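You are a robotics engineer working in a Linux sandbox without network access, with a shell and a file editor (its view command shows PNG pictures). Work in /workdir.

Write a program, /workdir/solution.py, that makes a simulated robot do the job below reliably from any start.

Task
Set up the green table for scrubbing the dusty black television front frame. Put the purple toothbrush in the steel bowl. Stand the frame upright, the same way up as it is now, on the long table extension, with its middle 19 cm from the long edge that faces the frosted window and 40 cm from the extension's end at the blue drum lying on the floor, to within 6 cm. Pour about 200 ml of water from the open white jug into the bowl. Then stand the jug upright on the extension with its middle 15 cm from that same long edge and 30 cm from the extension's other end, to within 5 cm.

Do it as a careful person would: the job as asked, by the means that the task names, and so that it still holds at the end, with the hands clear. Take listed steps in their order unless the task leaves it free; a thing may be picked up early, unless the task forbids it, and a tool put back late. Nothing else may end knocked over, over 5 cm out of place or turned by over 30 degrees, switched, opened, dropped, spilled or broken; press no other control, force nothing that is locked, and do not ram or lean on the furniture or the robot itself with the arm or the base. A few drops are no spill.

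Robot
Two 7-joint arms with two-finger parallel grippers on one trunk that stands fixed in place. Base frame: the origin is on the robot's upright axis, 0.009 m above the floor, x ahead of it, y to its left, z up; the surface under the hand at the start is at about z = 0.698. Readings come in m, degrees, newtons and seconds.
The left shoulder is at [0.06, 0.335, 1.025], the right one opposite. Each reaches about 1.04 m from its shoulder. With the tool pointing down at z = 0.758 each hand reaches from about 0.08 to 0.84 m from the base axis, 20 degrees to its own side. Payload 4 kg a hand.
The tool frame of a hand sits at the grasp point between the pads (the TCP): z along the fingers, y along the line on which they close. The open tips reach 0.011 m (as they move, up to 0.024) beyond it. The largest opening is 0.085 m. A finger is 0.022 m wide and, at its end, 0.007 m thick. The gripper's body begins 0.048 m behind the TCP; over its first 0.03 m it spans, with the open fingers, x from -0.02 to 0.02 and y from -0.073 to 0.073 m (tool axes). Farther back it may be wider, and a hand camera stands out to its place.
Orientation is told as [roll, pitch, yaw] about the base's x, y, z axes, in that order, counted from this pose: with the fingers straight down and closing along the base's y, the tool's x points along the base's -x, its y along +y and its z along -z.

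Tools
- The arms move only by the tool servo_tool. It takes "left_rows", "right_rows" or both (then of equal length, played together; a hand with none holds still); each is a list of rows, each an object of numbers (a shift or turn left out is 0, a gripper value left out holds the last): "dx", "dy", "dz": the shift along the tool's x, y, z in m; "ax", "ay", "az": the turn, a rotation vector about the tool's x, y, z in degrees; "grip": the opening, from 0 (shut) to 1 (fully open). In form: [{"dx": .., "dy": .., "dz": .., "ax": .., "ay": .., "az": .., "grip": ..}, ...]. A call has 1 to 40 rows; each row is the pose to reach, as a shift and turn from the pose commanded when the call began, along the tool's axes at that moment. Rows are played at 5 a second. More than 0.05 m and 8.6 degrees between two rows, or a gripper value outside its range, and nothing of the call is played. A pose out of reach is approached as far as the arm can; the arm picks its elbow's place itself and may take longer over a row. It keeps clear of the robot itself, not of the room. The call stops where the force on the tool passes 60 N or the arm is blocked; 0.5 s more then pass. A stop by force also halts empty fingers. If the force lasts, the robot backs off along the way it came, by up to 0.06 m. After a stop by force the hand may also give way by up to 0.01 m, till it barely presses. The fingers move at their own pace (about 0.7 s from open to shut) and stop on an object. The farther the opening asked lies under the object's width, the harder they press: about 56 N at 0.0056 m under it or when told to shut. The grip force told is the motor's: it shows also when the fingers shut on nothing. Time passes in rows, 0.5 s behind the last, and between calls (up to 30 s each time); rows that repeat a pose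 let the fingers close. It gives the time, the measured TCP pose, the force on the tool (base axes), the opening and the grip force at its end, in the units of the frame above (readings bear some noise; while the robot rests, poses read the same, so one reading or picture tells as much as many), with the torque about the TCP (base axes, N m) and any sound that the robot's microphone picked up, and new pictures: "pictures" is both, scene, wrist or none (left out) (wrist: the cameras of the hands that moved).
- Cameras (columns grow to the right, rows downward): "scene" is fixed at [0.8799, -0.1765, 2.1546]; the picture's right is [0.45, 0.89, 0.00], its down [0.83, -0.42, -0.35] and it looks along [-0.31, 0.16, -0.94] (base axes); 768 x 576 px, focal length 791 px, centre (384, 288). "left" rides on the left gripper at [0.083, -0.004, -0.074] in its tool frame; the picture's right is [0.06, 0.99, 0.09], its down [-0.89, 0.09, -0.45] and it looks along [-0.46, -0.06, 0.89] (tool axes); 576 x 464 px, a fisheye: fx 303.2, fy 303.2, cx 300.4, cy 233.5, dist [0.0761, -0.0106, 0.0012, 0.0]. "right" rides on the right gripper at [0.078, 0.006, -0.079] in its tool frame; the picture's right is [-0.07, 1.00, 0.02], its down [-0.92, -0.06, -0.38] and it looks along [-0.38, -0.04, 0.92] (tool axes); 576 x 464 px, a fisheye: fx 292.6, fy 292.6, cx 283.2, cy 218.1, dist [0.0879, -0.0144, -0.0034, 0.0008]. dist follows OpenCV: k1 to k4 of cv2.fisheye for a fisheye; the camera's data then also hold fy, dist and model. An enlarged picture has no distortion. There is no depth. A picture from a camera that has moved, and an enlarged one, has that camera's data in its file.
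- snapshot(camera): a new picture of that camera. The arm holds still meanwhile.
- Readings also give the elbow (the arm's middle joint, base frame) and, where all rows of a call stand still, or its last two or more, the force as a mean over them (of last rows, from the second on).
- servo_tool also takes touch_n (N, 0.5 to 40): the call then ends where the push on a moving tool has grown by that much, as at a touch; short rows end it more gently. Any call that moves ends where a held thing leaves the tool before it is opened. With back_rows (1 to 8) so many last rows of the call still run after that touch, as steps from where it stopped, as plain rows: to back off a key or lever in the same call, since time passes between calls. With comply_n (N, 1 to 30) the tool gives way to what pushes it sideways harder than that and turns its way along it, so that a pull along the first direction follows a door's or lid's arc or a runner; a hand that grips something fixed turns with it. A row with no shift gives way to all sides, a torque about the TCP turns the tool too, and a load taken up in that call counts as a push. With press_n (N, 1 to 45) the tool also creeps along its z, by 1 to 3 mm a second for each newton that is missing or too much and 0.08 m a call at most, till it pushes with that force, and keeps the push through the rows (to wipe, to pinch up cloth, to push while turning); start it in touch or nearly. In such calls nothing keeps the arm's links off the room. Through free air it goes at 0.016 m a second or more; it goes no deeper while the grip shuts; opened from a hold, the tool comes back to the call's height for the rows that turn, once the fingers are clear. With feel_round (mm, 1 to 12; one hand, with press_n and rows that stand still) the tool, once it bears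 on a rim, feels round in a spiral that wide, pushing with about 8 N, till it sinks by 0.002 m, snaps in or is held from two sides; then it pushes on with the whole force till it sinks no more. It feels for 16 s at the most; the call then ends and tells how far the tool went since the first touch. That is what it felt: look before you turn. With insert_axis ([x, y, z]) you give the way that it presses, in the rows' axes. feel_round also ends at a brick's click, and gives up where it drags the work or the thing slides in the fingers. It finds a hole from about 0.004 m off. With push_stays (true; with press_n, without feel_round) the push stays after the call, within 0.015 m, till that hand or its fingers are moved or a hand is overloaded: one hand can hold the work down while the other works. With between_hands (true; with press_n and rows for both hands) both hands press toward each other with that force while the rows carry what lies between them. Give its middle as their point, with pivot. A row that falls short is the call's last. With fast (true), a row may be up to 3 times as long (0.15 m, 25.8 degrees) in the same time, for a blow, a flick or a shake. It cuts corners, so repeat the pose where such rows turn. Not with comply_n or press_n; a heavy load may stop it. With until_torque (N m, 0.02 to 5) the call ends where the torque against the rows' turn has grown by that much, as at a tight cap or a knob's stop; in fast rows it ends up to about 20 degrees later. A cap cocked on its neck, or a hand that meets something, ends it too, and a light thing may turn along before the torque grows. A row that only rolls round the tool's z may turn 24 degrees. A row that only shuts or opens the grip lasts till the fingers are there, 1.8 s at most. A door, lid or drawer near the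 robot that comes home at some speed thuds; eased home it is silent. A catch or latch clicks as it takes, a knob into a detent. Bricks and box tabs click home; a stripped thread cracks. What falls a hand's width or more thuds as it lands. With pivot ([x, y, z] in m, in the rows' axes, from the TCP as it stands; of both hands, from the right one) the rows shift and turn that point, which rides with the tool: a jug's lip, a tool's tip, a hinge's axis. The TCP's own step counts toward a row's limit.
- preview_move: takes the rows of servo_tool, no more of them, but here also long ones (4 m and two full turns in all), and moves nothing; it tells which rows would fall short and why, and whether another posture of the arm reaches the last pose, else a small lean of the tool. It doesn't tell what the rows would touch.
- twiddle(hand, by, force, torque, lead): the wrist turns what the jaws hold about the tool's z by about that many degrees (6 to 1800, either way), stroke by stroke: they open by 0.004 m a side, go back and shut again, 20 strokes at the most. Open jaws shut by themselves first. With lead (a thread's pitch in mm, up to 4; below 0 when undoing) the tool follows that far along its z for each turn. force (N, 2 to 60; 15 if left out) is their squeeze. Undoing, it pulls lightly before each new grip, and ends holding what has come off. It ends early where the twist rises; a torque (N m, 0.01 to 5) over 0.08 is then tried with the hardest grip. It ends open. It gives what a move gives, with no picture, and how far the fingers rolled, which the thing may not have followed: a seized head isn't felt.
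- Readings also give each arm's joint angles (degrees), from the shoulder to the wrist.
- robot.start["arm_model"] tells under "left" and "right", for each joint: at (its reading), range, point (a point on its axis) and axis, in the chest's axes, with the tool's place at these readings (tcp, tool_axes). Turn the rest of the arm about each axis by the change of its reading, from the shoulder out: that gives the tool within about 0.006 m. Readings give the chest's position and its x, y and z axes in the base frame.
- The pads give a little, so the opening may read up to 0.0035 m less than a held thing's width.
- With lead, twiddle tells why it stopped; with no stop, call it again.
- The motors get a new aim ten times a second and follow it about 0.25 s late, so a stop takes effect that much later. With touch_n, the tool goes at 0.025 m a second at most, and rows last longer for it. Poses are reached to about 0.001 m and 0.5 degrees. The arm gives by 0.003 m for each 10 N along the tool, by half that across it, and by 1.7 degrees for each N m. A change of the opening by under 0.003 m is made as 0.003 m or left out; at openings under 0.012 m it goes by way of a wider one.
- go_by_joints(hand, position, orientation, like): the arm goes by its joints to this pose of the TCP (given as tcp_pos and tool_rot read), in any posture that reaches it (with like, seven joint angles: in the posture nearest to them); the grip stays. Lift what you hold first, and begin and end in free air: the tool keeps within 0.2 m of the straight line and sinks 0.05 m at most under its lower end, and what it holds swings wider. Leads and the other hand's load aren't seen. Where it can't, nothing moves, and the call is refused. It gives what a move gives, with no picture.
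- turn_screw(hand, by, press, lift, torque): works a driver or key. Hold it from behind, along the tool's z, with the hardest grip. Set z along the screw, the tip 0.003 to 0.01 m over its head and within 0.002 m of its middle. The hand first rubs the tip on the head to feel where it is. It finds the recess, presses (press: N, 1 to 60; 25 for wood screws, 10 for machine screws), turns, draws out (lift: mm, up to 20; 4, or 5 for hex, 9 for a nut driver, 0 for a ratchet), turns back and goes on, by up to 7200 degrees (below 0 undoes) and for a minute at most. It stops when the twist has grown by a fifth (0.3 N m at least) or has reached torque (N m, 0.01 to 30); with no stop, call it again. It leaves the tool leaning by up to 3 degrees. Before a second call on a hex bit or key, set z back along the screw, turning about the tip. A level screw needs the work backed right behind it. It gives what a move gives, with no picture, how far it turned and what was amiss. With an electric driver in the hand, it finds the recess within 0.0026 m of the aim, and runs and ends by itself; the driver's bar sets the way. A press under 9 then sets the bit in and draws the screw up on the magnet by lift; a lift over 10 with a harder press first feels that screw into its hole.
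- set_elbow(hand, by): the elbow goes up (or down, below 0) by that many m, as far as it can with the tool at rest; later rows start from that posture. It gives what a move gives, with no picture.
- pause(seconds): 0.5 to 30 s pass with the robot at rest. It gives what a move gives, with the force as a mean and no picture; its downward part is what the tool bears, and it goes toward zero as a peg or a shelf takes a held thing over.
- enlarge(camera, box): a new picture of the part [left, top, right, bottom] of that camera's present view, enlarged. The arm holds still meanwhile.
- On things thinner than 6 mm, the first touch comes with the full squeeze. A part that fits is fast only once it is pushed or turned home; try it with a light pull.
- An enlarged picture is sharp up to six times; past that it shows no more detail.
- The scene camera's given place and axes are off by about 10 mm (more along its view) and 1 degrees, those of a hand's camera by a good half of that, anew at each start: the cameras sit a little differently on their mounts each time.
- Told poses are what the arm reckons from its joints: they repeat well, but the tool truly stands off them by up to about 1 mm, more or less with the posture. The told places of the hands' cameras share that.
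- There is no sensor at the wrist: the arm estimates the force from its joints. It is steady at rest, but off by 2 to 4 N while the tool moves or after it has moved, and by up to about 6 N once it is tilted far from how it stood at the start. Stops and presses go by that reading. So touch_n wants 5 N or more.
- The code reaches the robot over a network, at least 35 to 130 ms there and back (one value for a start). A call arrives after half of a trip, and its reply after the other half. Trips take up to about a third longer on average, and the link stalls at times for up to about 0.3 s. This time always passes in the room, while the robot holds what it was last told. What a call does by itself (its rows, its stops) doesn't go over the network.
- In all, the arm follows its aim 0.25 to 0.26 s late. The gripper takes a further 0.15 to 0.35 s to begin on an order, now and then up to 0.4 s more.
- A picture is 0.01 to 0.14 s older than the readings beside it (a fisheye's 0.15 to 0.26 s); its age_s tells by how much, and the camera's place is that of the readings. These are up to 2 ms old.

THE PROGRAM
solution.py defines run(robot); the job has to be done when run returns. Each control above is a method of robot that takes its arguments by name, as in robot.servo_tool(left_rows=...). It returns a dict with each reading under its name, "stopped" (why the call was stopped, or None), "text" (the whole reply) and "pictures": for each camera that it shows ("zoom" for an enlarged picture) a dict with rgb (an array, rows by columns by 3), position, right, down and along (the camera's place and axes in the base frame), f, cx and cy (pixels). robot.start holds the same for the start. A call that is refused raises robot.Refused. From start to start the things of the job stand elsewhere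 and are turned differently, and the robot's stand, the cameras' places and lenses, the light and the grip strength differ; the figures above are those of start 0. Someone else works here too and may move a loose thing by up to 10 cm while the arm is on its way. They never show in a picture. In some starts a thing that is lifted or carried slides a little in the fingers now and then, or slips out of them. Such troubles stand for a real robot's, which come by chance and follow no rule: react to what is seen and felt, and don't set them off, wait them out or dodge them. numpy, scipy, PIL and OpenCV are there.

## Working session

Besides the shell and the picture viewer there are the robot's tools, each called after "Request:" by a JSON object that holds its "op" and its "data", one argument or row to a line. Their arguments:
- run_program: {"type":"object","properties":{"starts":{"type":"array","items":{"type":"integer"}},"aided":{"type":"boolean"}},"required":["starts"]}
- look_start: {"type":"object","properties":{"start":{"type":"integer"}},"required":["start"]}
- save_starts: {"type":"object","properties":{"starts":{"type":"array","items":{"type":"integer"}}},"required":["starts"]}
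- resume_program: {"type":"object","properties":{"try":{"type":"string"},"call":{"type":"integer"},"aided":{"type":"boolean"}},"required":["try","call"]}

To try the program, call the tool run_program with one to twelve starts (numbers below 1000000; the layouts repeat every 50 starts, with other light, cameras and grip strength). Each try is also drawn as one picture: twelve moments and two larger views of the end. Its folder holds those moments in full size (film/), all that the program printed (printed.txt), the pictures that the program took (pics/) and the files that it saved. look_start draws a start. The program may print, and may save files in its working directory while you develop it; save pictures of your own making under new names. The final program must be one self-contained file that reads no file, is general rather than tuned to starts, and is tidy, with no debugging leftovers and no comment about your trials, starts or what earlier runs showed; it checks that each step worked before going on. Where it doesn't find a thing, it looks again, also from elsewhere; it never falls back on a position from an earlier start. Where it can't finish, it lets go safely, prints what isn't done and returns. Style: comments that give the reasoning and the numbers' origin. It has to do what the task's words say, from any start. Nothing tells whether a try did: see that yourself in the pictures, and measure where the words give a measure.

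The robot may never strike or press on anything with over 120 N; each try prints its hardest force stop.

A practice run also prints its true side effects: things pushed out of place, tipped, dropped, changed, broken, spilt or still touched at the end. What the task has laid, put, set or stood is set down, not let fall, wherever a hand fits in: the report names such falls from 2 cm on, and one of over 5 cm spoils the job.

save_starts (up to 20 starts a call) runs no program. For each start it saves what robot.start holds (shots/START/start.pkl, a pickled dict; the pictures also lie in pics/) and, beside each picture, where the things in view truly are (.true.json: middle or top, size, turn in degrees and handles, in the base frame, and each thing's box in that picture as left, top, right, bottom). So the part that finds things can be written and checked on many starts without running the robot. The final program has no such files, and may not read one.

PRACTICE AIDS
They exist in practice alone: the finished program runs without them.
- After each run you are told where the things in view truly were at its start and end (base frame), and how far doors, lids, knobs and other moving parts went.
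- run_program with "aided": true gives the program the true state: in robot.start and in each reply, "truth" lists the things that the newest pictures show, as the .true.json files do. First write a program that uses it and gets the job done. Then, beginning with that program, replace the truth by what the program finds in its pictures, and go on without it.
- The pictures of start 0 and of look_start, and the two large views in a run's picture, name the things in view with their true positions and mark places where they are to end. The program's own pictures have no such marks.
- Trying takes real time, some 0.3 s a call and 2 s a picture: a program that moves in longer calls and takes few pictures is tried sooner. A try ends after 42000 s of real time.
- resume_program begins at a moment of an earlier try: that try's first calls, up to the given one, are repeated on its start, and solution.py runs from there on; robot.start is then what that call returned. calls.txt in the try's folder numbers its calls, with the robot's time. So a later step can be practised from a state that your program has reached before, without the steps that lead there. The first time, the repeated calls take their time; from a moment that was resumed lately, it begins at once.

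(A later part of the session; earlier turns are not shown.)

```bash
cd /workdir && sed -n 1000,1340p solution.py
```

```text
        table = np.maximum(z - self.z - (0 if self.is_surveyed() else 0.38), 0.25 - x)
        if without:
            table[:, ARM_BALLS + WRIST_BALLS:] = np.inf
        # The robot: the plate that bears the arms, its mast, this arm's column, the other arm.
        plate, mast = z - 0.75 + 10 * np.maximum(x - 0.2, 0), np.hypot(x, y) - 0.05
        off_axis = np.linalg.norm(flat(centres - arm.chain.points[0]), axis=-1)
        column = np.maximum(off_axis, z - 1.03) - 0.05
        column[:, :ARM_BALLS - 3] = np.inf
        others, other_radii = self.arms[arm is self.left].balls()
        other = (np.linalg.norm(centres[:, :, None] - others, axis=-1) - other_radii).min(-1)
        gaps = [table, plate, mast, column, other]
        gaps += [thing.distance(centres)
                 for shape, thing in self.things.items() if shape is not without]
        if self.extension:
            # The picture tube and the cartons begin 0.72 m from the window's edge.
            gaps.append(np.maximum(0.72 - self.extension.depth(centres), z - self.z - 0.45))
        return (np.min(gaps, 0) - radii).min(1)

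    def room(self, thing, poses):
        """The least distance from the other things as the thing is carried through the poses."""
        skin = np.vstack([thing.at(pose).point(thing.shape.skin)
                          for pose in poses[:1] + between(poses, 0.03, 12)])
        return min((other.distance(skin).min() for shape, other in self.things.items()
                    if shape not in (thing.shape, BRUSH)), default=np.inf)

    def choose(self, ways, opening, without, as_it_stands=False):
        """The best of the ways (cost, arm, tool poses, ...): its whole cost, the way, and the
        posture to begin it in.

        The servo is played through from each posture that reaches the first pose. Coming
        near a joint limit or an obstacle adds to a way's own cost.
        """
        best, starts = (np.inf, None, None), {}
        for way in sorted(ways, key=lambda way: way[0]):
            cost, arm, poses = way[:3]
            if cost >= best[0]:
                break
            key = arm.side, poses[0][0].tobytes(), poses[0][1].tobytes()
            if key not in starts:
                starts[key] = (arm.posture[None] if as_it_stands
                               else arm.chain.postures_for(poses[0]))
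            track = arm.chain.follow(starts[key], poses[:1] + between(poses, 0.05, 12))
            if not track.size:
                continue
            postures = track.reshape(-1, 7)
            margins = arm.chain.margin(postures).reshape(len(track), -1).min(0)
            gaps = self.gaps(arm, postures, opening, without).reshape(len(track), -1).min(0)
            costs = cost + shortage(margins - LEAST_MARGIN, 15) + shortage(gaps, 0.035)
            i = np.argmin(costs + np.abs(track[0] - arm.posture).sum(1) / 1000)
            if costs[i] < best[0]:
                best = costs[i], way, track[0, i]
        return best

    def travel(self, arm, posture):
        """Swing the empty hand to the posture, by the shortest clear way through a net of
        postures. A link of the net is only tried, and cut if need be, once a way uses it."""
        if abs(posture - arm.posture).max() < 1:
            return
        centres, radii = (a[ARM_BALLS + WRIST_BALLS:] for a in arm.balls())
        if any((thing.distance(centres) < radii + 0.01).any() for thing in self.things.values()):
            arm.move(backed(arm.pose, 0.08), step=0.015)  # something was put right next to the hand
        ends = np.array([arm.posture, posture])
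        random = np.random.default_rng(0)
        net = [random.dirichlet([0.5] * 3, 300) @ [*ends, AHEAD] + random.normal(0, 20, (300, 7))]
        # Out of a tight place the way leads upward.
        for end, *pose in zip(ends, *arm.chain.forward(ends)[:2]):
            net += [arm.chain.solve(end[None], shifted(pose, rise * Z), 6)[0]
                    for rise in (0.1, 0.2, 0.3)]
        net = np.clip(np.vstack(net), arm.chain.low + 8, arm.chain.high - 8)
        net = np.vstack([ends, net[self.gaps(arm, net, arm.opening) > 0.06]])
        needed = np.minimum(0.04, self.gaps(arm, net, arm.opening) - 0.005)
        lengths = np.linalg.norm(net[:, None] - net, axis=2) + 10  # each stop counts 10 degrees

        def is_blocked(a, b):
            link = np.linspace(net[a], net[b], int(lengths[a, b] / 3))
            return self.gaps(arm, link, arm.opening).min() < min(needed[a], needed[b])

        for _ in range(1500):
            before = dijkstra(lengths, indices=1, return_predecessors=True)[1]
            if before[0] < 0:
                break
            way = [0]
            while way[-1] != 1:
                way.append(before[way[-1]])
            blocked = [link for link in zip(way, way[1:]) if is_blocked(*link)]
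            for a, b in blocked:
                lengths[a, b] = lengths[b, a] = 0
            if not blocked:
                for stop in way[1:]:
                    arm.swing(net[stop])
                return
        raise Trouble(f"there is no clear way for the {arm.side} arm")

    def clear_hands(self):
        """Put back what is still held, and swing both arms aside."""
        if self.hold:
            self.hold.put_back()
        for arm in self.arms:
            self.travel(arm, ASIDE)


# --------------------------------------------------------------------------------------
# Taking, carrying and setting down
# --------------------------------------------------------------------------------------

STANDOFF = 0.09  # the last look is from here: the open fingers are still clear of the thing
CARRY = 0.025    # things are carried this low, so that one that slips out lands on its foot


class Handling:
    """A way to take a thing and where to carry it.

    grasps(bench, thing) gives (cost, arm, tool pose), routes(bench, thing) gives (cost, the
    thing's poses). The fingers come with this opening and shut to within these widths.
    """

    def __init__(self, shape, grasps, routes, opening, widths):
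        self.shape, self.grasps, self.routes = shape, grasps, routes
        self.opening, self.widths = opening, widths

    def plan(self, bench, thing):
        """Choose a grasp together with a route that the arm can then follow."""
        ways = []
        for (cost, arm, pose), (more, route) in itertools.product(self.grasps(bench, thing),
                                                                  self.routes(bench, thing)):
            grasp = compose(inverse(thing.pose), pose)
            poses = [backed(pose, STANDOFF), pose, *(compose(place, grasp) for place in route)]
            ways.append((cost + more, arm, poses + [backed(poses[-1], STANDOFF)], grasp))
        return bench.choose(ways, self.opening, self.shape)


class Hold:
    """One thing in one hand, from the approach to the letting go."""

    def __init__(self, bench, handling):
        """Bring the open hand to the standoff. Anything may be moved while the arm is on its
        way, so look again from there, and plan anew until nothing has changed."""
        self.bench, self.handling, self.shape = bench, handling, handling.shape
        for _ in range(4):
            planned = bench.things[self.shape]
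            _, way, posture = handling.plan(bench, planned)
            if not way:
                raise Trouble(f"there is no clear way to take the {self.shape.name}")
            _, self.arm, _, self.grasp = way
            bench.travel(bench.arms[self.arm is bench.left], ASIDE)
            bench.travel(self.arm, posture)
            self.arm.grip(FULL_OPENING)
            if not bench.spot(self.shape, bench.views()):
                bench.find(self.shape)
            elif max(bench.things[self.shape].apart(planned), self.others_moved()) < 0.02:
                break
        else:
            raise Trouble(f"the {self.shape.name} isn't seen in one place")
        self.lying = bench.things[self.shape]
        self.trail = [shifted(self.lying.pose, CARRY * Z)]
        self.arm.grip(handling.opening)
        self.empty_force = self.arm.read("ft_force")
        bench.hold = self

    @property
    def thing(self):
        return self.lying.at(compose(self.arm.pose, inverse(self.grasp)))

    def tool_at(self, place):
        return compose(place, self.grasp)

    def others_moved(self):
        return self.bench.moved([shape for shape in (BOWL, JUG, FRAME) if shape is not self.shape])

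    def holds(self):
        return self.handling.widths[0] < self.arm.opening < self.handling.widths[1]

    def check(self):
        self.bench.things[self.shape] = self.thing
        if not self.holds():
            raise Trouble(f"the {self.shape.name} isn't in the fingers")

    def lift(self):
        """Shut the fingers and lift slowly, so that a poor hold shows while the thing is low."""
        self.arm.grip(0)
        self.check()
        # The fingers centre the thing between them; along them it stays where it was.
        place, spin = compose(inverse(self.arm.pose), self.lying.pose)
        place[1] = inverse(self.grasp)[0][1]
        self.grasp = inverse((place, spin))
        self.carry(shifted(self.thing.pose, CARRY * Z), step=0.005)

    def take(self):
        self.arm.move(self.tool_at(self.lying.pose), step=0.015)
        self.lift()

    def resight(self, least=0.0):
        """See how the thing sits in the fingers now, and heed a change of at least so much.

        It may have tipped about the line they close on, swung back under its own weight or
        slid toward its foot, so the fit begins from such poses too. Where glare leaves no
        outline, the fingers' opening has to do.
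        """
        views, held, (tcp, tool) = self.bench.views(), self.thing, self.arm.pose
        _, side, up = held.pose[1].T

        def in_hand(thing, x):
            spin = Rotation.from_rotvec(x[:3] / 0.1).as_matrix()
            return thing.at((tcp + spin @ (thing.foot - tcp) + x[3:], spin @ thing.pose[1]))

        rough = []
        for tip, swing, slide in box((0, -12, 12), (0, 18, 36), (0, 0.012, 0.024)):
            x = np.r_[0.1 * np.radians(tip * tool[:, 1] + swing * side), -slide * up]
            rough.append(refine(in_hand(held, x), views, in_hand, 6, [0.008])[::-1])
        slipped = max((refine(guess, views, in_hand, 6, (0.008, 0.003, 0.001))
                       for guess in best_of(rough, 5)), key=lambda fit: fit[1])
        # Fits of one pose differ by up to 0.02 in their match; a slip has to do better than that.
        stayed = refine(held, views, in_hand, 6, (0.003, 0.001))
        thing, match = slipped if slipped[1] > stayed[1] + 0.02 else stayed
        if match > GOOD_MATCH and thing.apart(held) > least:
            self.grasp = compose(inverse(thing.pose), self.arm.pose)
        self.check()

    def route(self, routes):
        """The best of the routes from where the thing and the arm are now."""
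        ways = [(cost, self.arm, [self.arm.pose, *map(self.tool_at, route),
                                  backed(self.tool_at(route[-1]), STANDOFF)], route)
                for cost, route in routes(self.bench, self.thing)]
        _, way, _ = self.bench.choose(ways, self.handling.opening, self.shape, as_it_stands=True)
        if not way:
            raise Trouble(f"there is no clear way to carry the {self.shape.name}")
        return way[3]

    def carry(self, *places, step=0.015, angle=3.0):
        self.trail += between([self.thing.pose, *places], 0.045, 8)
        self.arm.move(*map(self.tool_at, places), step=step, angle=angle)
        self.check()

    def retrace(self, mark, step=0.015, angle=4.0):
        """Go back the way that the thing came, to where its trail was so long."""
        gaps = [self.thing.apart(self.thing.at(place)) for place in self.trail]
        back = self.trail[mark - 1:max(mark, np.argmin(gaps))][::-1]
        self.arm.move(*map(self.tool_at, back), step=step, angle=angle)
        del self.trail[mark:]
        self.check()

    def set_down(self):
        lowest = self.thing.point(self.shape.corners)[:, 2].min()
        if not self.arm.feel_down(lowest - self.bench.z + 0.02):
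            raise Trouble(f"the table isn't felt under the {self.shape.name}")
        self.let_go(backed(self.arm.pose, STANDOFF))

    def let_go(self, away):
        """Open and withdraw. Fingers that lost the frame stay shut: they would hit its bar."""
        thing = self.thing
        self.bench.things[self.shape] = thing.at(self.bench.upright(thing.foot, thing.yaw))
        if self.holds() or self.shape is not FRAME:
            self.arm.grip(self.handling.opening)
        self.bench.hold = None
        self.arm.move(away, step=0.015)

    def put_back(self):
        """After trouble, set the thing down where it came from, or else where it is."""
        try:
            if self.holds():
                self.retrace(1)
                if self.shape is JUG:  # it must not be let go askew
                    self.resight(least=0.02)
                    self.retrace(1)
        except Trouble as trouble:
            print(f"On the way back, {trouble}.")
        if self.holds():
            self.set_down()
        else:
            self.let_go(backed(self.arm.pose, STANDOFF))


# --------------------------------------------------------------------------------------
# The toothbrush
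# --------------------------------------------------------------------------------------


def brush_grasps(bench, brush):
    """Across its middle, with a fingertip's corner on the table; leaning along it adds reach.
    Where the bowl is in the way: nearer its head, or rolled aside by as much as leaves the
    upper fingertip under the handle's middle."""
    along, across, _ = brush.pose[1].T
    for arm, lean, flip, off, roll in itertools.product(
            bench.arms, range(-50, 51, 10), (1, -1), (-0.008, 0.025), (0, -12, 12)):
        spin = turn(along, roll) @ tool_axes(turn(across, -lean) @ -Z, flip * across)
        tips = brush.foot + off * along + (abs(spin[2, :2]) @ [0.011, 0.023]) * Z
        cost = (lean / 30) ** 2 + (arm is bench.left) + 2 * (off > 0) + 7 * (roll != 0)
        yield cost, arm, backed((tips, spin), tip_reach(0))


def brush_routes(bench, brush):
    """To 9 cm over its place: the head at the bottom's edge, the handle on the rim opposite."""
    bowl = bench.things[BOWL]
    head, rim = bowl.scale * np.array([[BOTTOM_RADIUS, 0, BOTTOM_Z], [-WALL_RADIUS, 0, RIM_Z]])
    along = unit(head - rim)
    rest = head - along * brush.scale * BRUSH_LENGTH / 2, tool_axes(np.cross(along, Y), Y)
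    high = shifted(brush.pose, max(0, bench.z + RIM_Z + 0.05 - brush.foot[2]) * Z)
    for swing in range(-90, 91, 30):
        over = compose((bowl.foot + STANDOFF * Z, turn(Z, brush.yaw + swing)), rest)
        yield abs(swing) / 90, [high, over]


def put_brush_in_bowl(bench):
    bench.find(BRUSH)
    hold = Hold(bench, Handling(BRUSH, brush_grasps, brush_routes, 0.032, (0.003, 0.018)))
    arm = hold.arm
    # The handle is under a centimetre thick, so the table is felt for.
    arm.move(shifted(hold.tool_at(hold.lying.pose), 0.012 * Z), step=0.02)
    if not arm.feel_down(0.03):
        raise Trouble("the table isn't felt at the toothbrush")
    touch = arm.pose
    # The tips come 2 mm forward as they shut, but a rolled hand's lower tip rises by more.
    rolled = abs(touch[1][2, 1]) > 0.1
    for height in (0.008, -0.002 if rolled else 0.003):
        arm.move(shifted(touch, height * Z))
    hold.lift()
    for _ in range(4):
        hold.carry(*hold.route(brush_routes), step=0.025, angle=5)
        if bench.is_still_there(BOWL, 0.005):
            break
    else:
        raise Trouble("the bowl isn't seen under the toothbrush")
    # It stops 3 mm short: the light bowl would slide before a touch is felt.
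    hold.carry(shifted(hold.thing.pose, (0.02 - STANDOFF) * Z))
    arm.feel_down(0.017)
    hold.let_go(shifted(arm.pose, 0.14 * Z))
    del bench.things[BRUSH]


def brush_is_in_bowl(bench):
    """At least a quarter of the brush's 15 square cm shows purple through the bowl's opening."""
    step = 0.0015
    grid = level_grid((-0.1, 0.1), (-0.1, 0.1), RIM_Z, step)
    opening = bench.find(BOWL).point(grid[np.linalg.norm(flat(grid), axis=-1) < WALL_RADIUS])
    return any(purple(view, opening).sum() * step ** 2 > 3.5e-4 for view in bench.views())


# --------------------------------------------------------------------------------------
# The frame
# --------------------------------------------------------------------------------------
```

```bash
cd /workdir && sed -n 1340,1690p solution.py
```

```text
def frame_goal(bench):
    return bench.extension.spot(0.19, 0.40, drum_end=True)


def frame_grasps(bench, frame):
    """From behind, one finger over the top bar and one under it: the frame hangs plumb there.

    The aim is 3 mm high, so that the fingers lift the frame rather than press on it. Coming
    at a slant keeps the wrist off the shoulder; the camera is on the side that swings away.
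    """
    bar = frame.point([0, np.mean(BAR_Y), np.mean(BAR_Z) + 0.003])
    for arm, slant in itertools.product(bench.arms, (-30, -20, -10, 10, 20, 30)):
        pose = bar, tool_axes(heading(frame.yaw + 90 + slant), np.sign(slant) * Z)
        yield (slant / 40) ** 2 + (arm is bench.right), arm, pose


def frame_routes(bench, frame):
    """Straight to its place, and square to the table unless that leaves too little room."""
    table = bench.extension
    for swing, dodge in itertools.product(range(-30, 61, 15), (0, 0.02)):
        yaw = yaw_of(-table.along) + swing
        route = [bench.upright(frame.foot, frame.yaw, CARRY),
                 bench.upright(frame_goal(bench) + dodge * table.along, yaw, CARRY)]
        crowding = (shortage(bench.room(frame, route), 0.03) +
                    shortage(bench.room(frame, route[1:]), 0.07))
        yield abs(swing) / 60 + dodge / 0.03 + crowding, route


def stand_frame(bench):
    hold = Hold(bench, Handling(FRAME, frame_grasps, frame_routes, FULL_OPENING, (0.015, 0.05)))
    hold.take()
    hold.carry(*hold.route(frame_routes))
    hold.set_down()


def frame_is_placed(bench):
    """Within the 6 cm asked, less 2 cm for the errors of measuring."""
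    return np.linalg.norm(bench.find(FRAME).foot - frame_goal(bench)) < 0.04


# --------------------------------------------------------------------------------------
# The jug
# --------------------------------------------------------------------------------------

WATER, NEWTONS_PER_ML = 200, 0.00981
LIP = np.array([-MOUTH_RADIUS, 0, MOUTH_Z])
DRY_TILT, STEEPEST = 60, 122  # filled to its shoulder it would begin to run; it is all but empty
ARC = 7                       # places on the way round the bowl


def jug_goal(bench):
    return bench.extension.spot(0.15, 0.30, drum_end=False)


def neck_grasps(bench, jug):
    """From above, with the tips at the neck's foot. The jug hangs plumb and turns any way."""
    tcp = jug.point([0, 0, 0.238]) + tip_reach(2 * MOUTH_RADIUS) * Z
    for roll in range(0, 360, 45):
        yield 0, bench.right, (tcp, tool_axes(-Z, heading(roll)))


def handle_grasps(bench, jug):
    """Level and at a slant, with one finger through the handle and the bar at the pads' middle.

    Taken from straight behind, the jug would tip in the fingers, which only hold that turn by
    friction. At a slant it bears against the pads' edges. More than 62 degrees would bring
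    the inner finger within a centimetre of the jug's wall.
    """
    for slant in (62, -62):
        fingers = turn(Z, jug.yaw + slant) @ turn(Y, -2) @ -X  # dead level has no one roll and yaw
        bar = jug.point([HANDLE_X, 0, 0.176])
        yield 0, bench.right, (bar - 0.005 * fingers, tool_axes(fingers, np.cross(fingers, Z)))


def round_the_bowl(bench, jug, foot, yaw):
    """Upright places from the jug's to another one, on an arc that keeps off the bowl."""
    middle = bench.things[BOWL].foot
    a, b = flat(jug.foot - middle), flat(foot - middle)
    bearings = yaw_of(a) + np.linspace(0, wrap(yaw_of(b) - yaw_of(a)), ARC)
    radii = np.linspace(np.linalg.norm(a), np.linalg.norm(b), ARC)
    radii[1:-1] = np.maximum(radii[1:-1], 0.23)  # the brush's end, the jug's corner and 2 cm
    yaws = jug.yaw + np.linspace(0, wrap(yaw - jug.yaw), ARC)
    return [bench.upright(middle + radius * heading(bearing), yaw, CARRY)
            for radius, bearing, yaw in zip(radii, bearings, yaws)]


def routes_to(places):
    """The routes that stand the jug in one of the places (foot, yaw)."""
    def routes(bench, jug):
        for (foot, yaw), turn_late in itertools.product(places, (False, True)):
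            route = round_the_bowl(bench, jug, foot, jug.yaw if turn_late else yaw)
            route.append(bench.upright(foot, yaw, CARRY))
            crowding = shortage(bench.room(jug, route), 0.04)
            yield abs(wrap(yaw - jug.yaw)) / 360 + turn_late / 10 + crowding, route

    return routes


def by_the_neck(routes):
    return Handling(JUG, neck_grasps, routes, FULL_OPENING, (0.03, 0.055))


def shift_jug(bench, routes):
    hold = Hold(bench, by_the_neck(routes))
    hold.take()
    hold.carry(*hold.route(routes), angle=5)
    hold.set_down()


def tilted(bench, jug, yaws, tilt):
    """The jug's pose at a tilt of the pour. Its handle swings from one yaw to the other before
    any water runs, which keeps the wrist within reach.

    The lip comes in and down as far as the jug's face lets it: 2.5 cm off the table and
    1.7 cm off the brush's end, wherever on the rim that lies.
    """
    tilts = [0, 20, 45, 70, 90, 130]
    back = np.interp(tilt, tilts, [0.21, 0.15, 0.085, 0.04, 0.03, 0.02])
    high = np.interp(tilt, tilts, [0.279, 0.29, 0.268, 0.226, 0.193, 0.14])
    yaw = np.interp(tilt, [0, DRY_TILT], yaws)
    spin = turn(Z, yaw) @ turn(Y, -tilt)
    lip = bench.things[BOWL].foot + jug.scale * (back * heading(yaw) + high * Z)
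    return lip - jug.scale * spin @ LIP, spin


def tilt_through(bench, hold, yaws, tilts):
    hold.carry(*[tilted(bench, hold.lying, yaws, tilt) for tilt in tilts], step=0.03, angle=4)


def pouring_routes(bench, jug):
    """To the bowl, through the whole tilt and back; best from over the extension. The yaws
    span what the right arm reaches with the one slant at the handle and with the other."""
    table = bench.extension
    for yaws in [*itertools.product((-140, -155), range(-210, -149, 10)),
                 *itertools.product([-65], range(-75, 1, 15))]:
        tilts = [tilted(bench, jug, yaws, tilt) for tilt in (0, 20, 45, DRY_TILT, 90, STEEPEST)]
        route = round_the_bowl(bench, jug, tilts[0][0], yaws[0]) + tilts[1:]
        overhang = np.clip((table.depth(tilts[0][0]) + 0.07 - table.width) / 0.02, 0, 3)
        crowding = shortage(bench.room(jug, route), 0.03)
        yield abs(yaws[1] - yaws[0]) / 100 + overhang + crowding, route + tilts[-2::-1]


POURING = Handling(JUG, handle_grasps, pouring_routes, 0.048, (0.017, 0.032))


def ready_jug(bench):
    """Turn the jug's handle to the hand first, if that makes the pour clearly easier."""
    jug, table = bench.find(JUG), bench.extension
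    least, best = POURING.plan(bench, jug)[0], None
    feet = [jug.foot + (depth - table.depth(jug.foot)) * table.across + run * table.along
            for depth in (0.11, 0.15, 0.2) for run in (0, -0.05, -0.1, -0.3)]
    for foot in sorted(feet, key=lambda foot: np.linalg.norm(foot - jug.foot)):
        effort = 1.5 + np.linalg.norm(foot - jug.foot) / 0.2
        # Its final place comes only after the pour.
        if effort + 1 > least or np.linalg.norm(foot - jug_goal(bench)) < 0.07:
            continue
        for yaw in (-135, -20):
            cost = effort + POURING.plan(bench, jug.at(bench.upright(foot, yaw)))[0]
            if cost < least:
                cost += by_the_neck(routes_to([(foot, yaw)])).plan(bench, jug)[0] / 2
            if cost < least:
                least, best = cost, (foot, yaw)
    if best:
        shift_jug(bench, routes_to([best]))


def first_tilt(jug, volume):
    """The steepest tilt at which so many millilitres still fit into the jug under its lip."""
    cells = box(*(np.arange(low + 0.0025, high, 0.005)
                  for low, high in zip(JUG.corners.min(0), JUG.corners.max(0))))
    cells = cells[JUG.distance(cells) < -0.001] - LIP
    return max((tilt for tilt in range(DRY_TILT, STEEPEST)
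                if (0.5 * jug.scale) ** 3 * np.sum(cells @ turn(Y, -tilt)[2] < 0) > volume),
               default=DRY_TILT)


def run_off(curve, seconds):
    """Water that stands over the lip runs off ever more slowly: curve = (ml in all, seconds)."""
    return curve[0] * (1 - np.exp(-np.asarray(seconds) / curve[1]))


def fit_run_off(times, weights):
    """The curve that fits the readings, which are good to 1.5 ml; its time is 4 s give or take 1.

    The first reading often, and the second seldom, is from before the arm has settled: they
    are left out where that gains more than its price.
    """
    def misfit(curve, first):
        off = (run_off(curve, times) - weights)[first:]
        return np.r_[(off - off.mean()) / 1.5, curve[1] - 4]

    fits = [least_squares(misfit, (50, 4), args=(first,), bounds=((-np.inf, 2.5), (np.inf, 7)))
            for first in range(3)]
    return fits[np.argmin([fit.cost + price for fit, price in zip(fits, (0, 2, 6))])].x


def let_run(bench, hold):
    """Hold the jug still and count what runs out, until it is enough or clearly won't be.
    Gives the millilitres that would yet run out at this tilt.

    Each move shifts the force reading by about 1 N, which is 100 ml. So only changes at rest
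    count, and the fitted curve fills in the moments of moving.
    """
    # The last row was half done 0.6 s before the reply, and the arm is 0.25 s late.
    since = bench.readings["clock"] - 0.35
    before, times, weights = bench.poured, [], []
    while True:
        hold.arm.call("pause", seconds=0.5)  # a reading a second
        hold.check()
        times.append(bench.readings["clock"] - 0.25 - since)
        weights.append(hold.arm.read("mean force")[2] / NEWTONS_PER_ML)
        if len(times) < 3:
            continue
        if len(times) < 5 and np.ptp(weights[-3:]) < 3:
            bench.poured = before
            return 0
        # Tilting back takes effect 0.7 s after a reading: is this one or the next the nearer?
        curve = fit_run_off(times, weights)
        now, later, in_all = before + run_off(curve, times[-1] + np.r_[0.7, 1.7, np.inf]).clip(0)
        bench.poured = now
        falls_short = len(times) >= 6 and in_all < WATER - 10
        if now + later > 2 * WATER or falls_short or times[-1] > 15:
            return in_all - now


def look_for_slip(bench, hold):
    """See that the bowl is still there, and by how many degrees the jug has tipped in the
    fingers. Under 2 cm at its corners, a change is within the error of the sighting."""
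    before = hold.thing.tilt
    hold.resight(least=0.02)
    if not bench.is_still_there(BOWL, 0.02):
        raise Trouble("the bowl is no longer seen under the jug's mouth")
    return hold.thing.tilt - before


def measure_out(bench, hold, yaws):
    """Tilt as far as is sure to be dry, then on in steps, with a look whenever nothing runs.

    A degree lets out about 45 ml, so even a step of 2.5 degrees that passes the onset unawares
    can't pour too much. The steps aim 30 percent over what is still wanted, so that the pour
    ends by tilting back in time, which is finer than a small step can be.
    """
    # The jug holds less than it weighs; 200 ml more allow for the error of weighing.
    volume = (hold.empty_force - hold.arm.read("ft_force"))[2] / NEWTONS_PER_ML + 200
    tilt, to_come = first_tilt(hold.thing, volume), 0
    tilt_through(bench, hold, yaws, np.r_[DRY_TILT:tilt:2.5, tilt])
    hold.arm.call("pause", seconds=6)  # after this long move the water sloshes
    while not water_is_poured(bench):
        if to_come < 2:
            tilt += look_for_slip(bench, hold)
        tilt += np.clip((1.3 * (WATER - bench.poured) - to_come) / 45, 0.4, 2.5)
        if tilt > STEEPEST:
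            raise Trouble("no more water runs from the jug")
        tilt_through(bench, hold, yaws, [tilt])
        to_come = let_run(bench, hold)


def pour_water(bench):
    ready_jug(bench)
    hold = Hold(bench, POURING)
    hold.take()
    bench.travel(bench.left, WATCHING)
    for _ in range(4):
        hold.resight()
        route = hold.route(pouring_routes)
        yaws = np.unwrap([hold.lying.at(route[i]).yaw for i in (ARC - 1, ARC + 2)], period=360)
        hold.carry(*route[:ARC])
        if hold.others_moved() > 0.015:
            continue
        hold.resight()
        upright = len(hold.trail)
        tilt_through(bench, hold, yaws, range(0, DRY_TILT + 1, 5))
        hold.resight()
        if bench.is_still_there(BOWL, 0.015):
            break
        hold.retrace(upright)
    else:
        raise Trouble("the bowl isn't seen under the jug's mouth")
    measure_out(bench, hold, yaws)
    hold.retrace(upright, step=0.03, angle=8)
    hold.resight()
    hold.others_moved()
    hold.carry(*hold.route(ending_routes))
    hold.set_down()


def water_is_poured(bench):
    """The smallest step of the tilt would add more than the 15 ml that may be missing."""
    return bench.poured > WATER - 15


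def ending_routes(bench, jug):
    """To its place, or 2 cm beside that if the bowl has come too near it."""
    away = unit(jug_goal(bench) - bench.things[BOWL].foot)
    for swing, dodge in itertools.product(range(-90, 91, 15), (0, 0.02)):
        route = round_the_bowl(bench, jug, jug_goal(bench) + dodge * away, jug.yaw + swing)
        yield abs(swing) / 100 + dodge / 0.02 + shortage(bench.room(jug, route), 0.03), route


def place_jug(bench):
    shift_jug(bench, ending_routes)


def jug_is_placed(bench):
    """Within the 5 cm asked, less 2 cm for the errors of measuring."""
    return np.linalg.norm(bench.find(JUG).foot - jug_goal(bench)) < 0.03


# --------------------------------------------------------------------------------------
# The job
# --------------------------------------------------------------------------------------

STEPS = [  # what is to be done, how to tell that it is, and how to do it
    ("find the table and the things", Bench.is_surveyed, Bench.survey),
    ("put the toothbrush in the bowl", brush_is_in_bowl, put_brush_in_bowl),
    ("stand the frame in its place", frame_is_placed, stand_frame),
    ("pour the water", water_is_poured, pour_water),
    ("stand the jug in its place", jug_is_placed, place_jug),
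]
MOST_TRIES = 5


def run(robot):
    """Always do the first step that isn't seen to be done, so that all still hold at the end."""
    bench = Bench(robot)
    tries = [0] * len(STEPS)
    step = 0
    while tries[step] <= MOST_TRIES:
        try:
            if bench.is_surveyed():
                bench.clear_hands()
            for step, (_, is_done, do) in enumerate(STEPS):
                if not is_done(bench):
                    break
            else:
                print(f"All is done; about {bench.poured:.0f} ml are in the bowl.")
                return
            if tries[step] < MOST_TRIES:
                do(bench)
        except Trouble as trouble:
            print(f"While trying to {STEPS[step][0]}: {trouble}.")
        tries[step] += 1
    undone = "; ".join(name for name, _, _ in STEPS[step:])
    print(f"Not done, or not seen to be done: {undone}.")
```

```bash
cd /workdir && md5sum solution.py && cp solution.py dev/final_v1.py
```

```text
11af187f99d4676c794a8c31a2706ace  solution.py
```

Request:
{"op": "run_program", "data": {
  "starts": [30,31,32,33,34,35]
}}

```text
start 30: the program ran to its end; ended at 345 s after 189 calls; force stops 0; side effects: none; picture: runs/027_start30/film.png
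truly, at the start (base frame, m): purple toothbrush middle [0.736, 0.069, 0.745], turned 29.0 degrees; wash bowl middle [0.607, -0.162, 0.782], turned -85.0 degrees; television front frame middle [0.705, 0.296, 0.904], turned -66.0 degrees; table extension top [0.421, -0.037, 0.737], turned -85.0 degrees; water jug middle [0.392, -0.169, 0.873], turned 97.0 degrees
truly, at the end (base frame, m): purple toothbrush middle [0.65, -0.169, 0.798], turned 30.0 degrees; wash bowl middle [0.678, -0.152, 0.782], turned -85.0 degrees; television front frame middle [0.394, 0.214, 0.904], turned -69.0 degrees; table extension top [0.421, -0.037, 0.737], turned -85.0 degrees; water jug middle [0.41, -0.397, 0.873], turned -170.0 degrees
truly, parts that move: pliers handle turns from 0 (shut) to 32 (open) degrees: 0.1 at the start, 0.1 to 0.1 on the way, 0.1 at the end; television channel up key slides from 0 (shut) to 2 (open) mm: -0 at the start, -0 to -0 on the way, -0 at the end; television channel down key slides from 0 (shut) to 2 (open) mm: -0 at the start, -0 to -0 on the way, -0 at the end; television volume up key slides from 0 (shut) to 2 (open) mm: -0 at the start, -0 to -0 on the way, -0 at the end; television volume down key slides from 0 (shut) to 2 (open) mm: -0 at the start, -0 to -0 on the way, -0 at the end; television menu key slides from 0 (shut) to 2 (open) mm: -0 at the start, -0 to -0 on the way, -0 at the end
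All is done; about 200 ml are in the bowl.

start 31: the program ran to its end; ended at 355 s after 188 calls; force stops 0; side effects: none; picture: runs/027_start31/film.png
truly, at the start (base frame, m): purple toothbrush middle [0.819, 0.081, 0.736], turned 29.0 degrees; wash bowl middle [0.691, -0.15, 0.774], turned -85.0 degrees; television front frame middle [0.788, 0.307, 0.896], turned -66.0 degrees; table extension top [0.505, -0.025, 0.729], turned -85.0 degrees; water jug middle [0.48, -0.199, 0.865], turned 76.0 degrees
truly, at the end (base frame, m): purple toothbrush middle [0.725, -0.154, 0.79], turned 30.0 degrees; wash bowl middle [0.754, -0.139, 0.774], turned -85.0 degrees; television front frame middle [0.482, 0.221, 0.896], turned -69.0 degrees; table extension top [0.505, -0.025, 0.729], turned -85.0 degrees; water jug middle [0.499, -0.382, 0.865], turned -156.0 degrees
truly, parts that move: pliers handle turns from 0 (shut) to 32 (open) degrees: 0.1 at the start, 0.1 to 0.1 on the way, 0.1 at the end; television channel up key slides from 0 (shut) to 2 (open) mm: -0 at the start, -0 to -0 on the way, -0 at the end; television channel down key slides from 0 (shut) to 2 (open) mm: -0 at the start, -0 to -0 on the way, -0 at the end; television volume up key slides from 0 (shut) to 2 (open) mm: -0 at the start, -0 to -0 on the way, -0 at the end; television volume down key slides from 0 (shut) to 2 (open) mm: -0 at the start, -0 to -0 on the way, -0 at the end; television menu key slides from 0 (shut) to 2 (open) mm: -0 at the start, -0 to -0 on the way, -0 at the end; television power key slides from 0 (shut) to 2 (open) mm: -0 at the start, -0 to -0 on the way, -0 at the end
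All is done; about 200 ml are in the bowl.

start 32: the simulator could not run this start; take another

start 33: the program ran to its end; ended at 362 s after 212 calls; force stops 0; side effects: none; picture: runs/027_start33/film.png
truly, at the start (base frame, m): purple toothbrush middle [0.817, 0.076, 0.742], turned 24.0 degrees; wash bowl middle [0.657, -0.127, 0.78], turned 3.0 degrees; television front frame middle [0.806, 0.304, 0.901], turned -71.0 degrees; table extension top [0.495, -0.002, 0.734], turned -90.0 degrees; water jug middle [0.388, -0.159, 0.87], turned 16.0 degrees
truly, at the end (base frame, m): purple toothbrush middle [0.631, -0.137, 0.795], turned 24.0 degrees; wash bowl middle [0.661, -0.124, 0.78], turned 3.0 degrees; television front frame middle [0.494, 0.255, 0.901], turned -74.0 degrees; table extension top [0.495, -0.002, 0.734], turned -90.0 degrees; water jug middle [0.46, -0.37, 0.87], turned -178.0 degrees
truly, parts that move: pliers handle turns from 0 (shut) to 32 (open) degrees: 0.1 at the start, 0.1 to 0.1 on the way, 0.1 at the end; television channel up key slides from 0 (shut) to 2 (open) mm: -0 at the start, -0 to -0 on the way, -0 at the end; television channel down key slides from 0 (shut) to 2 (open) mm: -0 at the start, -0 to -0 on the way, -0 at the end; television volume up key slides from 0 (shut) to 2 (open) mm: -0 at the start, -0 to -0 on the way, -0 at the end; television volume down key slides from 0 (shut) to 2 (open) mm: -0 at the start, -0 to -0 on the way, -0 at the end; television menu key slides from 0 (shut) to 2 (open) mm: -0 at the start, -0 to -0 on the way, -0 at the end; television power key slides from 0 (shut) to 2 (open) mm: -0 at the start, -0 to -0 on the way, -0 at the end
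All is done; about 202 ml are in the bowl.

start 34: the program ran to its end; ended at 322 s after 180 calls; force stops 0; side effects: none; picture: runs/027_start34/film.png
truly, at the start (base frame, m): purple toothbrush middle [0.753, -0.033, 0.733], turned 21.0 degrees; wash bowl middle [0.63, -0.246, 0.77], turned -172.0 degrees; television front frame middle [0.753, 0.192, 0.89], turned -74.0 degrees; table extension top [0.433, -0.093, 0.725], turned -93.0 degrees; water jug middle [0.353, -0.236, 0.859], turned 1.0 degrees
truly, at the end (base frame, m): purple toothbrush middle [0.603, -0.259, 0.786], turned 22.0 degrees; wash bowl middle [0.633, -0.246, 0.77], turned -172.0 degrees; television front frame middle [0.444, 0.148, 0.89], turned -77.0 degrees; table extension top [0.433, -0.093, 0.725], turned -93.0 degrees; water jug middle [0.379, -0.439, 0.859], turned -170.0 degrees
truly, parts that move: pliers handle turns from 0 (shut) to 32 (open) degrees: 0.1 at the start, 0.1 to 0.1 on the way, 0.1 at the end; television channel up key slides from 0 (shut) to 2 (open) mm: -0 at the start, -0 to -0 on the way, -0 at the end; television channel down key slides from 0 (shut) to 2 (open) mm: -0 at the start, -0 to -0 on the way, -0 at the end; television volume up key slides from 0 (shut) to 2 (open) mm: -0 at the start, -0 to -0 on the way, -0 at the end; television volume down key slides from 0 (shut) to 2 (open) mm: -0 at the start, -0 to -0 on the way, -0 at the end; television menu key slides from 0 (shut) to 2 (open) mm: -0 at the start, -0 to -0 on the way, -0 at the end; television power key slides from 0 (shut) to 2 (open) mm: -0 at the start, -0 to -0 on the way, -0 at the end
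All is done; about 202 ml are in the bowl.

start 35: the simulator could not run this start; take another
```

View /workdir/runs/027_start30/film.png

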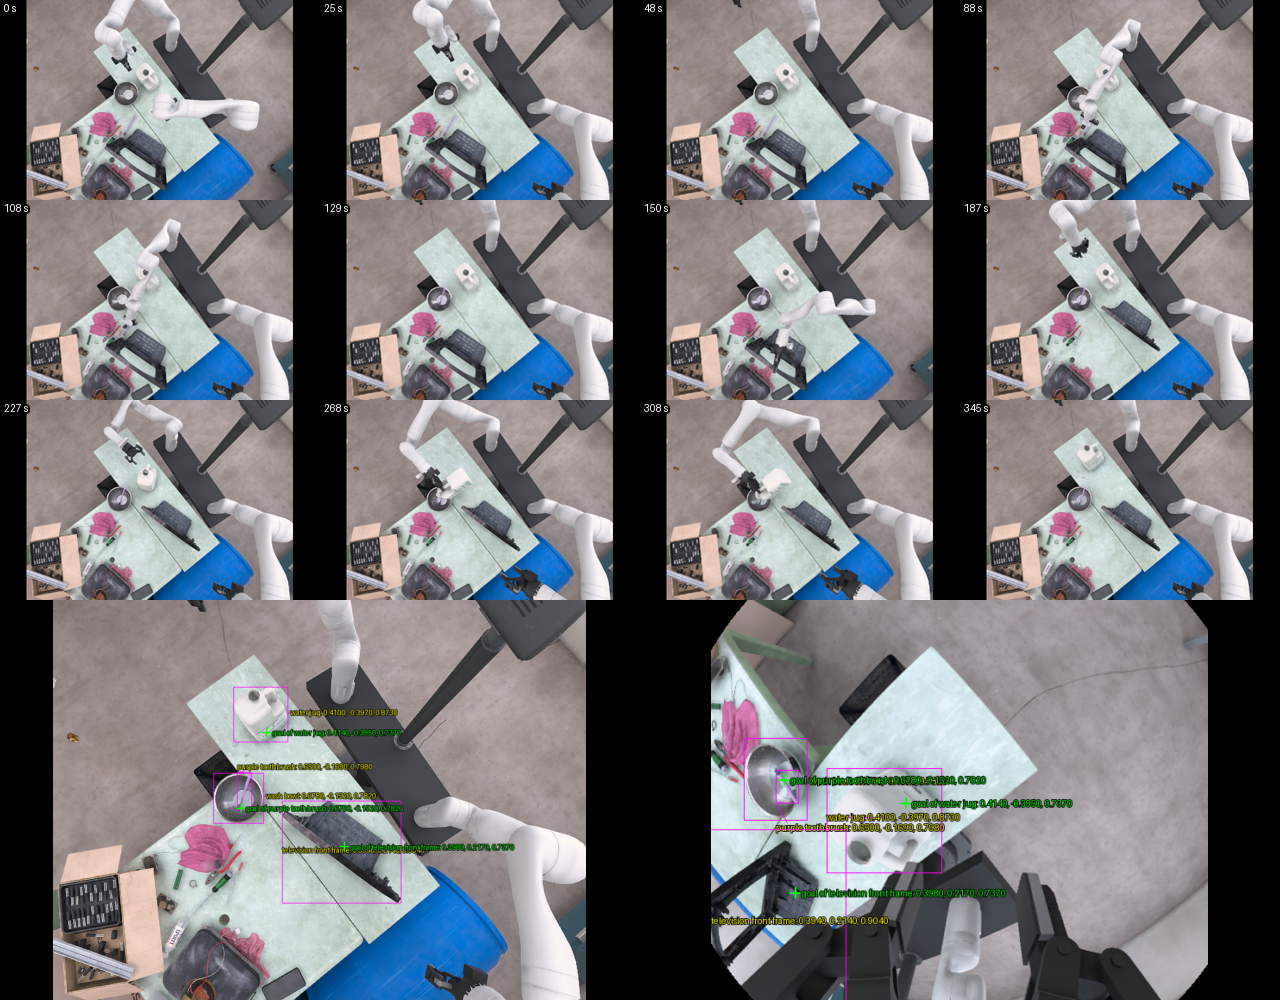

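```bash
cd /workdir; ls runs/027_start30 runs/027_start30/film; ls runs/027_start30/pics | wc -l; ls runs/027_start30/pics | tail -20; ls runs/027_start32 2>&1; cat dev/ext.py | head -40; cat runs/027_start30/printed.txt
```

```text
runs/027_start30:
calls.txt
film
film.png
pics
printed.txt
solution.py

runs/027_start30/film:
00_0s.png
01_25s.png
02_48s.png
03_88s.png
04_108s.png
05_129s.png
06_150s.png
07_187s.png
08_227s.png
09_268s.png
10_308s.png
11_345s.png
132
174_scene.json
174_scene.png
179_left.json
179_left.png
180_right.json
180_right.png
181_scene.json
181_scene.png
201_left.json
201_left.png
202_right.json
202_right.png
203_scene.json
203_scene.png
213_left.json
213_left.png
214_right.json
214_right.png
215_scene.json
215_scene.png
pics
printed.txt
solution.py
exec(open('dev/lib.py').read())
def goals(e):
    along=-heading(e['yaw']); across=np.cross(along,Z); o=np.array(e['top'])-across*e['size'][1]/2; h=e['size'][0]/2
    return o+.19*across+(h-.4)*along, o+.15*across+(.3-h)*along
def report(E,s):
    f,j=goals(true(s)['extension'])
    return 'frame goal err %s jug goal err %s len %.3f/%.3f w %.3f'%((1000*(E.spot(.19,.4,True)-f)).round(),(1000*(E.spot(.15,.3,False)-j)).round(),np.ptp(E.ends),true(s)['extension']['size'][0],E.width)
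if __name__=='__main__':
  for f in sorted(glob.glob('runs/%s*/trace.pkl'%sys.argv[1])):
    D=pickle.load(open(f,'rb')); s=int(f.split('start')[1].split('/')[0]); E=Extension.__new__(Extension); vars(E).update(D['ext'])
    print(s,report(E,s))
All is done; about 200 ml are in the bowl.
```

```bash
cd /workdir; for s in 30 31 32 33 34 35; do echo "== $s"; cat runs/027_start$s/printed.txt; ls runs/027_start$s/pics | wc -l; ls -l --time-style=full-iso runs/027_start$s/pics | grep 'scene.png' | awk '{printf "%s@%s ", $9, substr($7,1,5)}' | sed 's/_scene.png//g'; echo; ls -l --time-style=full-iso runs/027_start$s | awk '{print $7,$9}'; done; nproc; uptime
```

```text
== 30
All is done; about 200 ml are in the bowl.
132
000@00:00 035@00:00 040@00:00 048@00:00 055@00:00 069@00:00 081@00:00 090@00:00 108@00:00 117@00:00 135@00:00 144@00:00 148@00:00 152@00:00 157@00:00 164@00:00 174@00:00 181@00:00 203@00:00 215@00:00 
 
00:00:00.000000000 calls.txt
22:55:27.256954002 film
00:00:00.000000000 film.png
22:54:57.573402070 pics
22:54:59.020952811 printed.txt
22:03:51.133860283 solution.py
== 31
All is done; about 200 ml are in the bowl.
132
000@00:00 035@00:00 041@00:00 049@00:00 058@00:00 071@00:00 083@00:00 092@00:00 110@00:00 119@00:00 138@00:00 147@00:00 151@00:00 155@00:00 160@00:00 167@00:00 175@00:00 183@00:00 202@00:00 214@00:00 
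 
00:00:00.000000000 calls.txt
22:49:06.912937959 film
00:00:00.000000000 film.png
22:48:36.001191998 pics
22:48:37.576936722 printed.txt
22:03:53.677120022 solution.py
== 32
While trying to put the toothbrush in the bowl: the right arm stopped: stopped in row 8 (right hand): the held thing left the tool; the commanded pose is now the measured one.
162
000@00:00 035@00:00 039@00:00 049@00:00 071@00:00 078@00:00 083@00:00 096@00:00 105@00:00 115@00:00 134@00:00 144@00:00 160@00:00 168@00:00 172@00:00 176@00:00 181@00:00 188@00:00 198@00:00 206@00:00 213@00:00 223@00:00 233@00:00 240@00:00 247@00:00 
 
22:51:58.614929849 pics
22:07:12.080831888 printed.txt
22:04:36.420950075 solution.py
== 33
All is done; about 202 ml are in the bowl.
150
000@00:00 034@00:00 039@00:00 046@00:00 060@00:00 064@00:00 075@00:00 085@00:00 103@00:00 110@00:00 132@00:00 141@00:00 145@00:00 149@00:00 154@00:00 162@00:00 170@00:00 177@00:00 185@00:00 192@00:00 199@00:00 225@00:00 237@00:00 
 
00:00:00.000000000 calls.txt
22:59:29.052964200 film
00:00:00.000000000 film.png
22:59:00.930674362 pics
22:59:02.432963077 printed.txt
22:03:51.934002585 solution.py
== 34
All is done; about 202 ml are in the bowl.
126
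000@00:00 037@00:00 042@00:00 050@00:00 064@00:00 076@00:00 085@00:00 104@00:00 112@00:00 129@00:00 138@00:00 142@00:00 146@00:00 151@00:00 158@00:00 166@00:00 174@00:00 194@00:00 206@00:00 
 
00:00:00.000000000 calls.txt
22:51:34.048944165 film
00:00:00.000000000 film.png
22:51:02.919602643 pics
22:51:04.656942926 printed.txt
22:03:51.888623603 solution.py
== 35
138
000@00:00 035@00:00 040@00:00 047@00:00 061@00:00 065@00:00 076@00:00 086@00:00 105@00:00 113@00:00 134@00:00 143@00:00 147@00:00 151@00:00 157@00:00 164@00:00 172@00:00 179@00:00 189@00:00 197@00:00 207@00:00 
 
22:44:44.237794518 pics
22:04:38.411077498 printed.txt
22:04:38.105060089 solution.py
2
 05:22:46 up 1 day,  7:48,  0 users,  load average: 0.00, 0.00, 0.00
```

```bash
cd /workdir && cat > dev/last.py <<'EOF'
import sys,glob,json,numpy as np
from PIL import Image,ImageDraw
def sheet(d,n=3,out='/tmp/a.png'):
    fs=sorted(glob.glob(d+'/pics/*.png'))[-3*n:]
    W=Image.new('RGB',(3*520,n*400))
    for i,f in enumerate(fs):
        im=Image.open(f).convert('RGB').resize((520,400)); ImageDraw.Draw(im).text((4,4),f.split('/')[-1],fill=(255,255,0)); W.paste(im,((i%3)*520,(i//3)*400))
    W.save(out)
sheet(sys.argv[1],int(sys.argv[2]),sys.argv[3])
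EOF
python dev/last.py runs/027_start32 3 /tmp/a.png; python dev/last.py runs/027_start35 3 /tmp/b.png; cat runs/027_start32/pics/246_right.json; echo; cat runs/027_start30/calls.txt | tail -75 | cut -c1-150
```

```text
{"position": [0.574, -0.1984, 0.9971], "right": [-0.0817, -0.181, -0.9801], "down": [-0.3608, -0.9113, 0.1983], "along": [-0.9291, 0.3699, 0.0092], "f": 281.9, "cx": 281.0, "cy": 226.3, "fy": 281.9, "dist": [0.0283, -0.0012, 0.0013, 0.0004], "model": "fisheye", "age_s": 0.175}
115 234.6 s servo_tool
116 236.4 s servo_tool
117 239.5 s go_by_joints
118 239.7 s snapshot
119 239.8 s snapshot
120 240.0 s snapshot
121 245.3 s servo_tool
122 245.4 s snapshot
123 245.6 s snapshot
124 245.7 s snapshot
125 254.5 s servo_tool
126 254.6 s snapshot
127 254.8 s snapshot
128 254.9 s snapshot
129 261.0 s servo_tool
130 267.6 s pause
131 267.7 s snapshot
132 267.8 s snapshot
133 268.0 s snapshot
134 271.1 s servo_tool
135 272.2 s pause
136 273.3 s pause
137 274.5 s pause
138 274.6 s snapshot
139 274.7 s snapshot
140 274.9 s snapshot
141 277.8 s servo_tool
142 278.9 s pause
143 280.0 s pause
144 281.1 s pause
145 282.3 s pause
146 283.4 s pause
147 284.6 s pause
148 284.7 s snapshot
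149 284.8 s snapshot
150 285.0 s snapshot
151 288.2 s servo_tool
152 289.3 s pause
153 290.4 s pause
154 291.6 s pause
155 291.7 s snapshot
156 291.9 s snapshot
157 292.0 s snapshot
158 294.8 s servo_tool
159 295.9 s pause
160 297.1 s pause
161 298.2 s pause
162 299.5 s pause
163 300.6 s pause
164 301.7 s pause
165 302.6 s servo_tool
166 303.7 s pause
167 304.8 s pause
168 305.9 s pause
169 307.1 s pause
170 308.2 s pause
171 309.3 s pause
172 310.4 s pause
173 311.6 s pause
174 316.4 s servo_tool
175 319.9 s servo_tool
176 320.1 s snapshot
177 320.2 s snapshot
178 320.3 s snapshot
179 325.6 s servo_tool
180 329.8 s servo_tool
181 331.6 s servo_tool
182 333.6 s servo_tool
183 336.7 s go_by_joints
184 339.4 s go_by_joints
185 341.7 s go_by_joints
186 344.1 s go_by_joints
187 344.2 s snapshot
188 344.3 s snapshot
189 344.5 s snapshot
```

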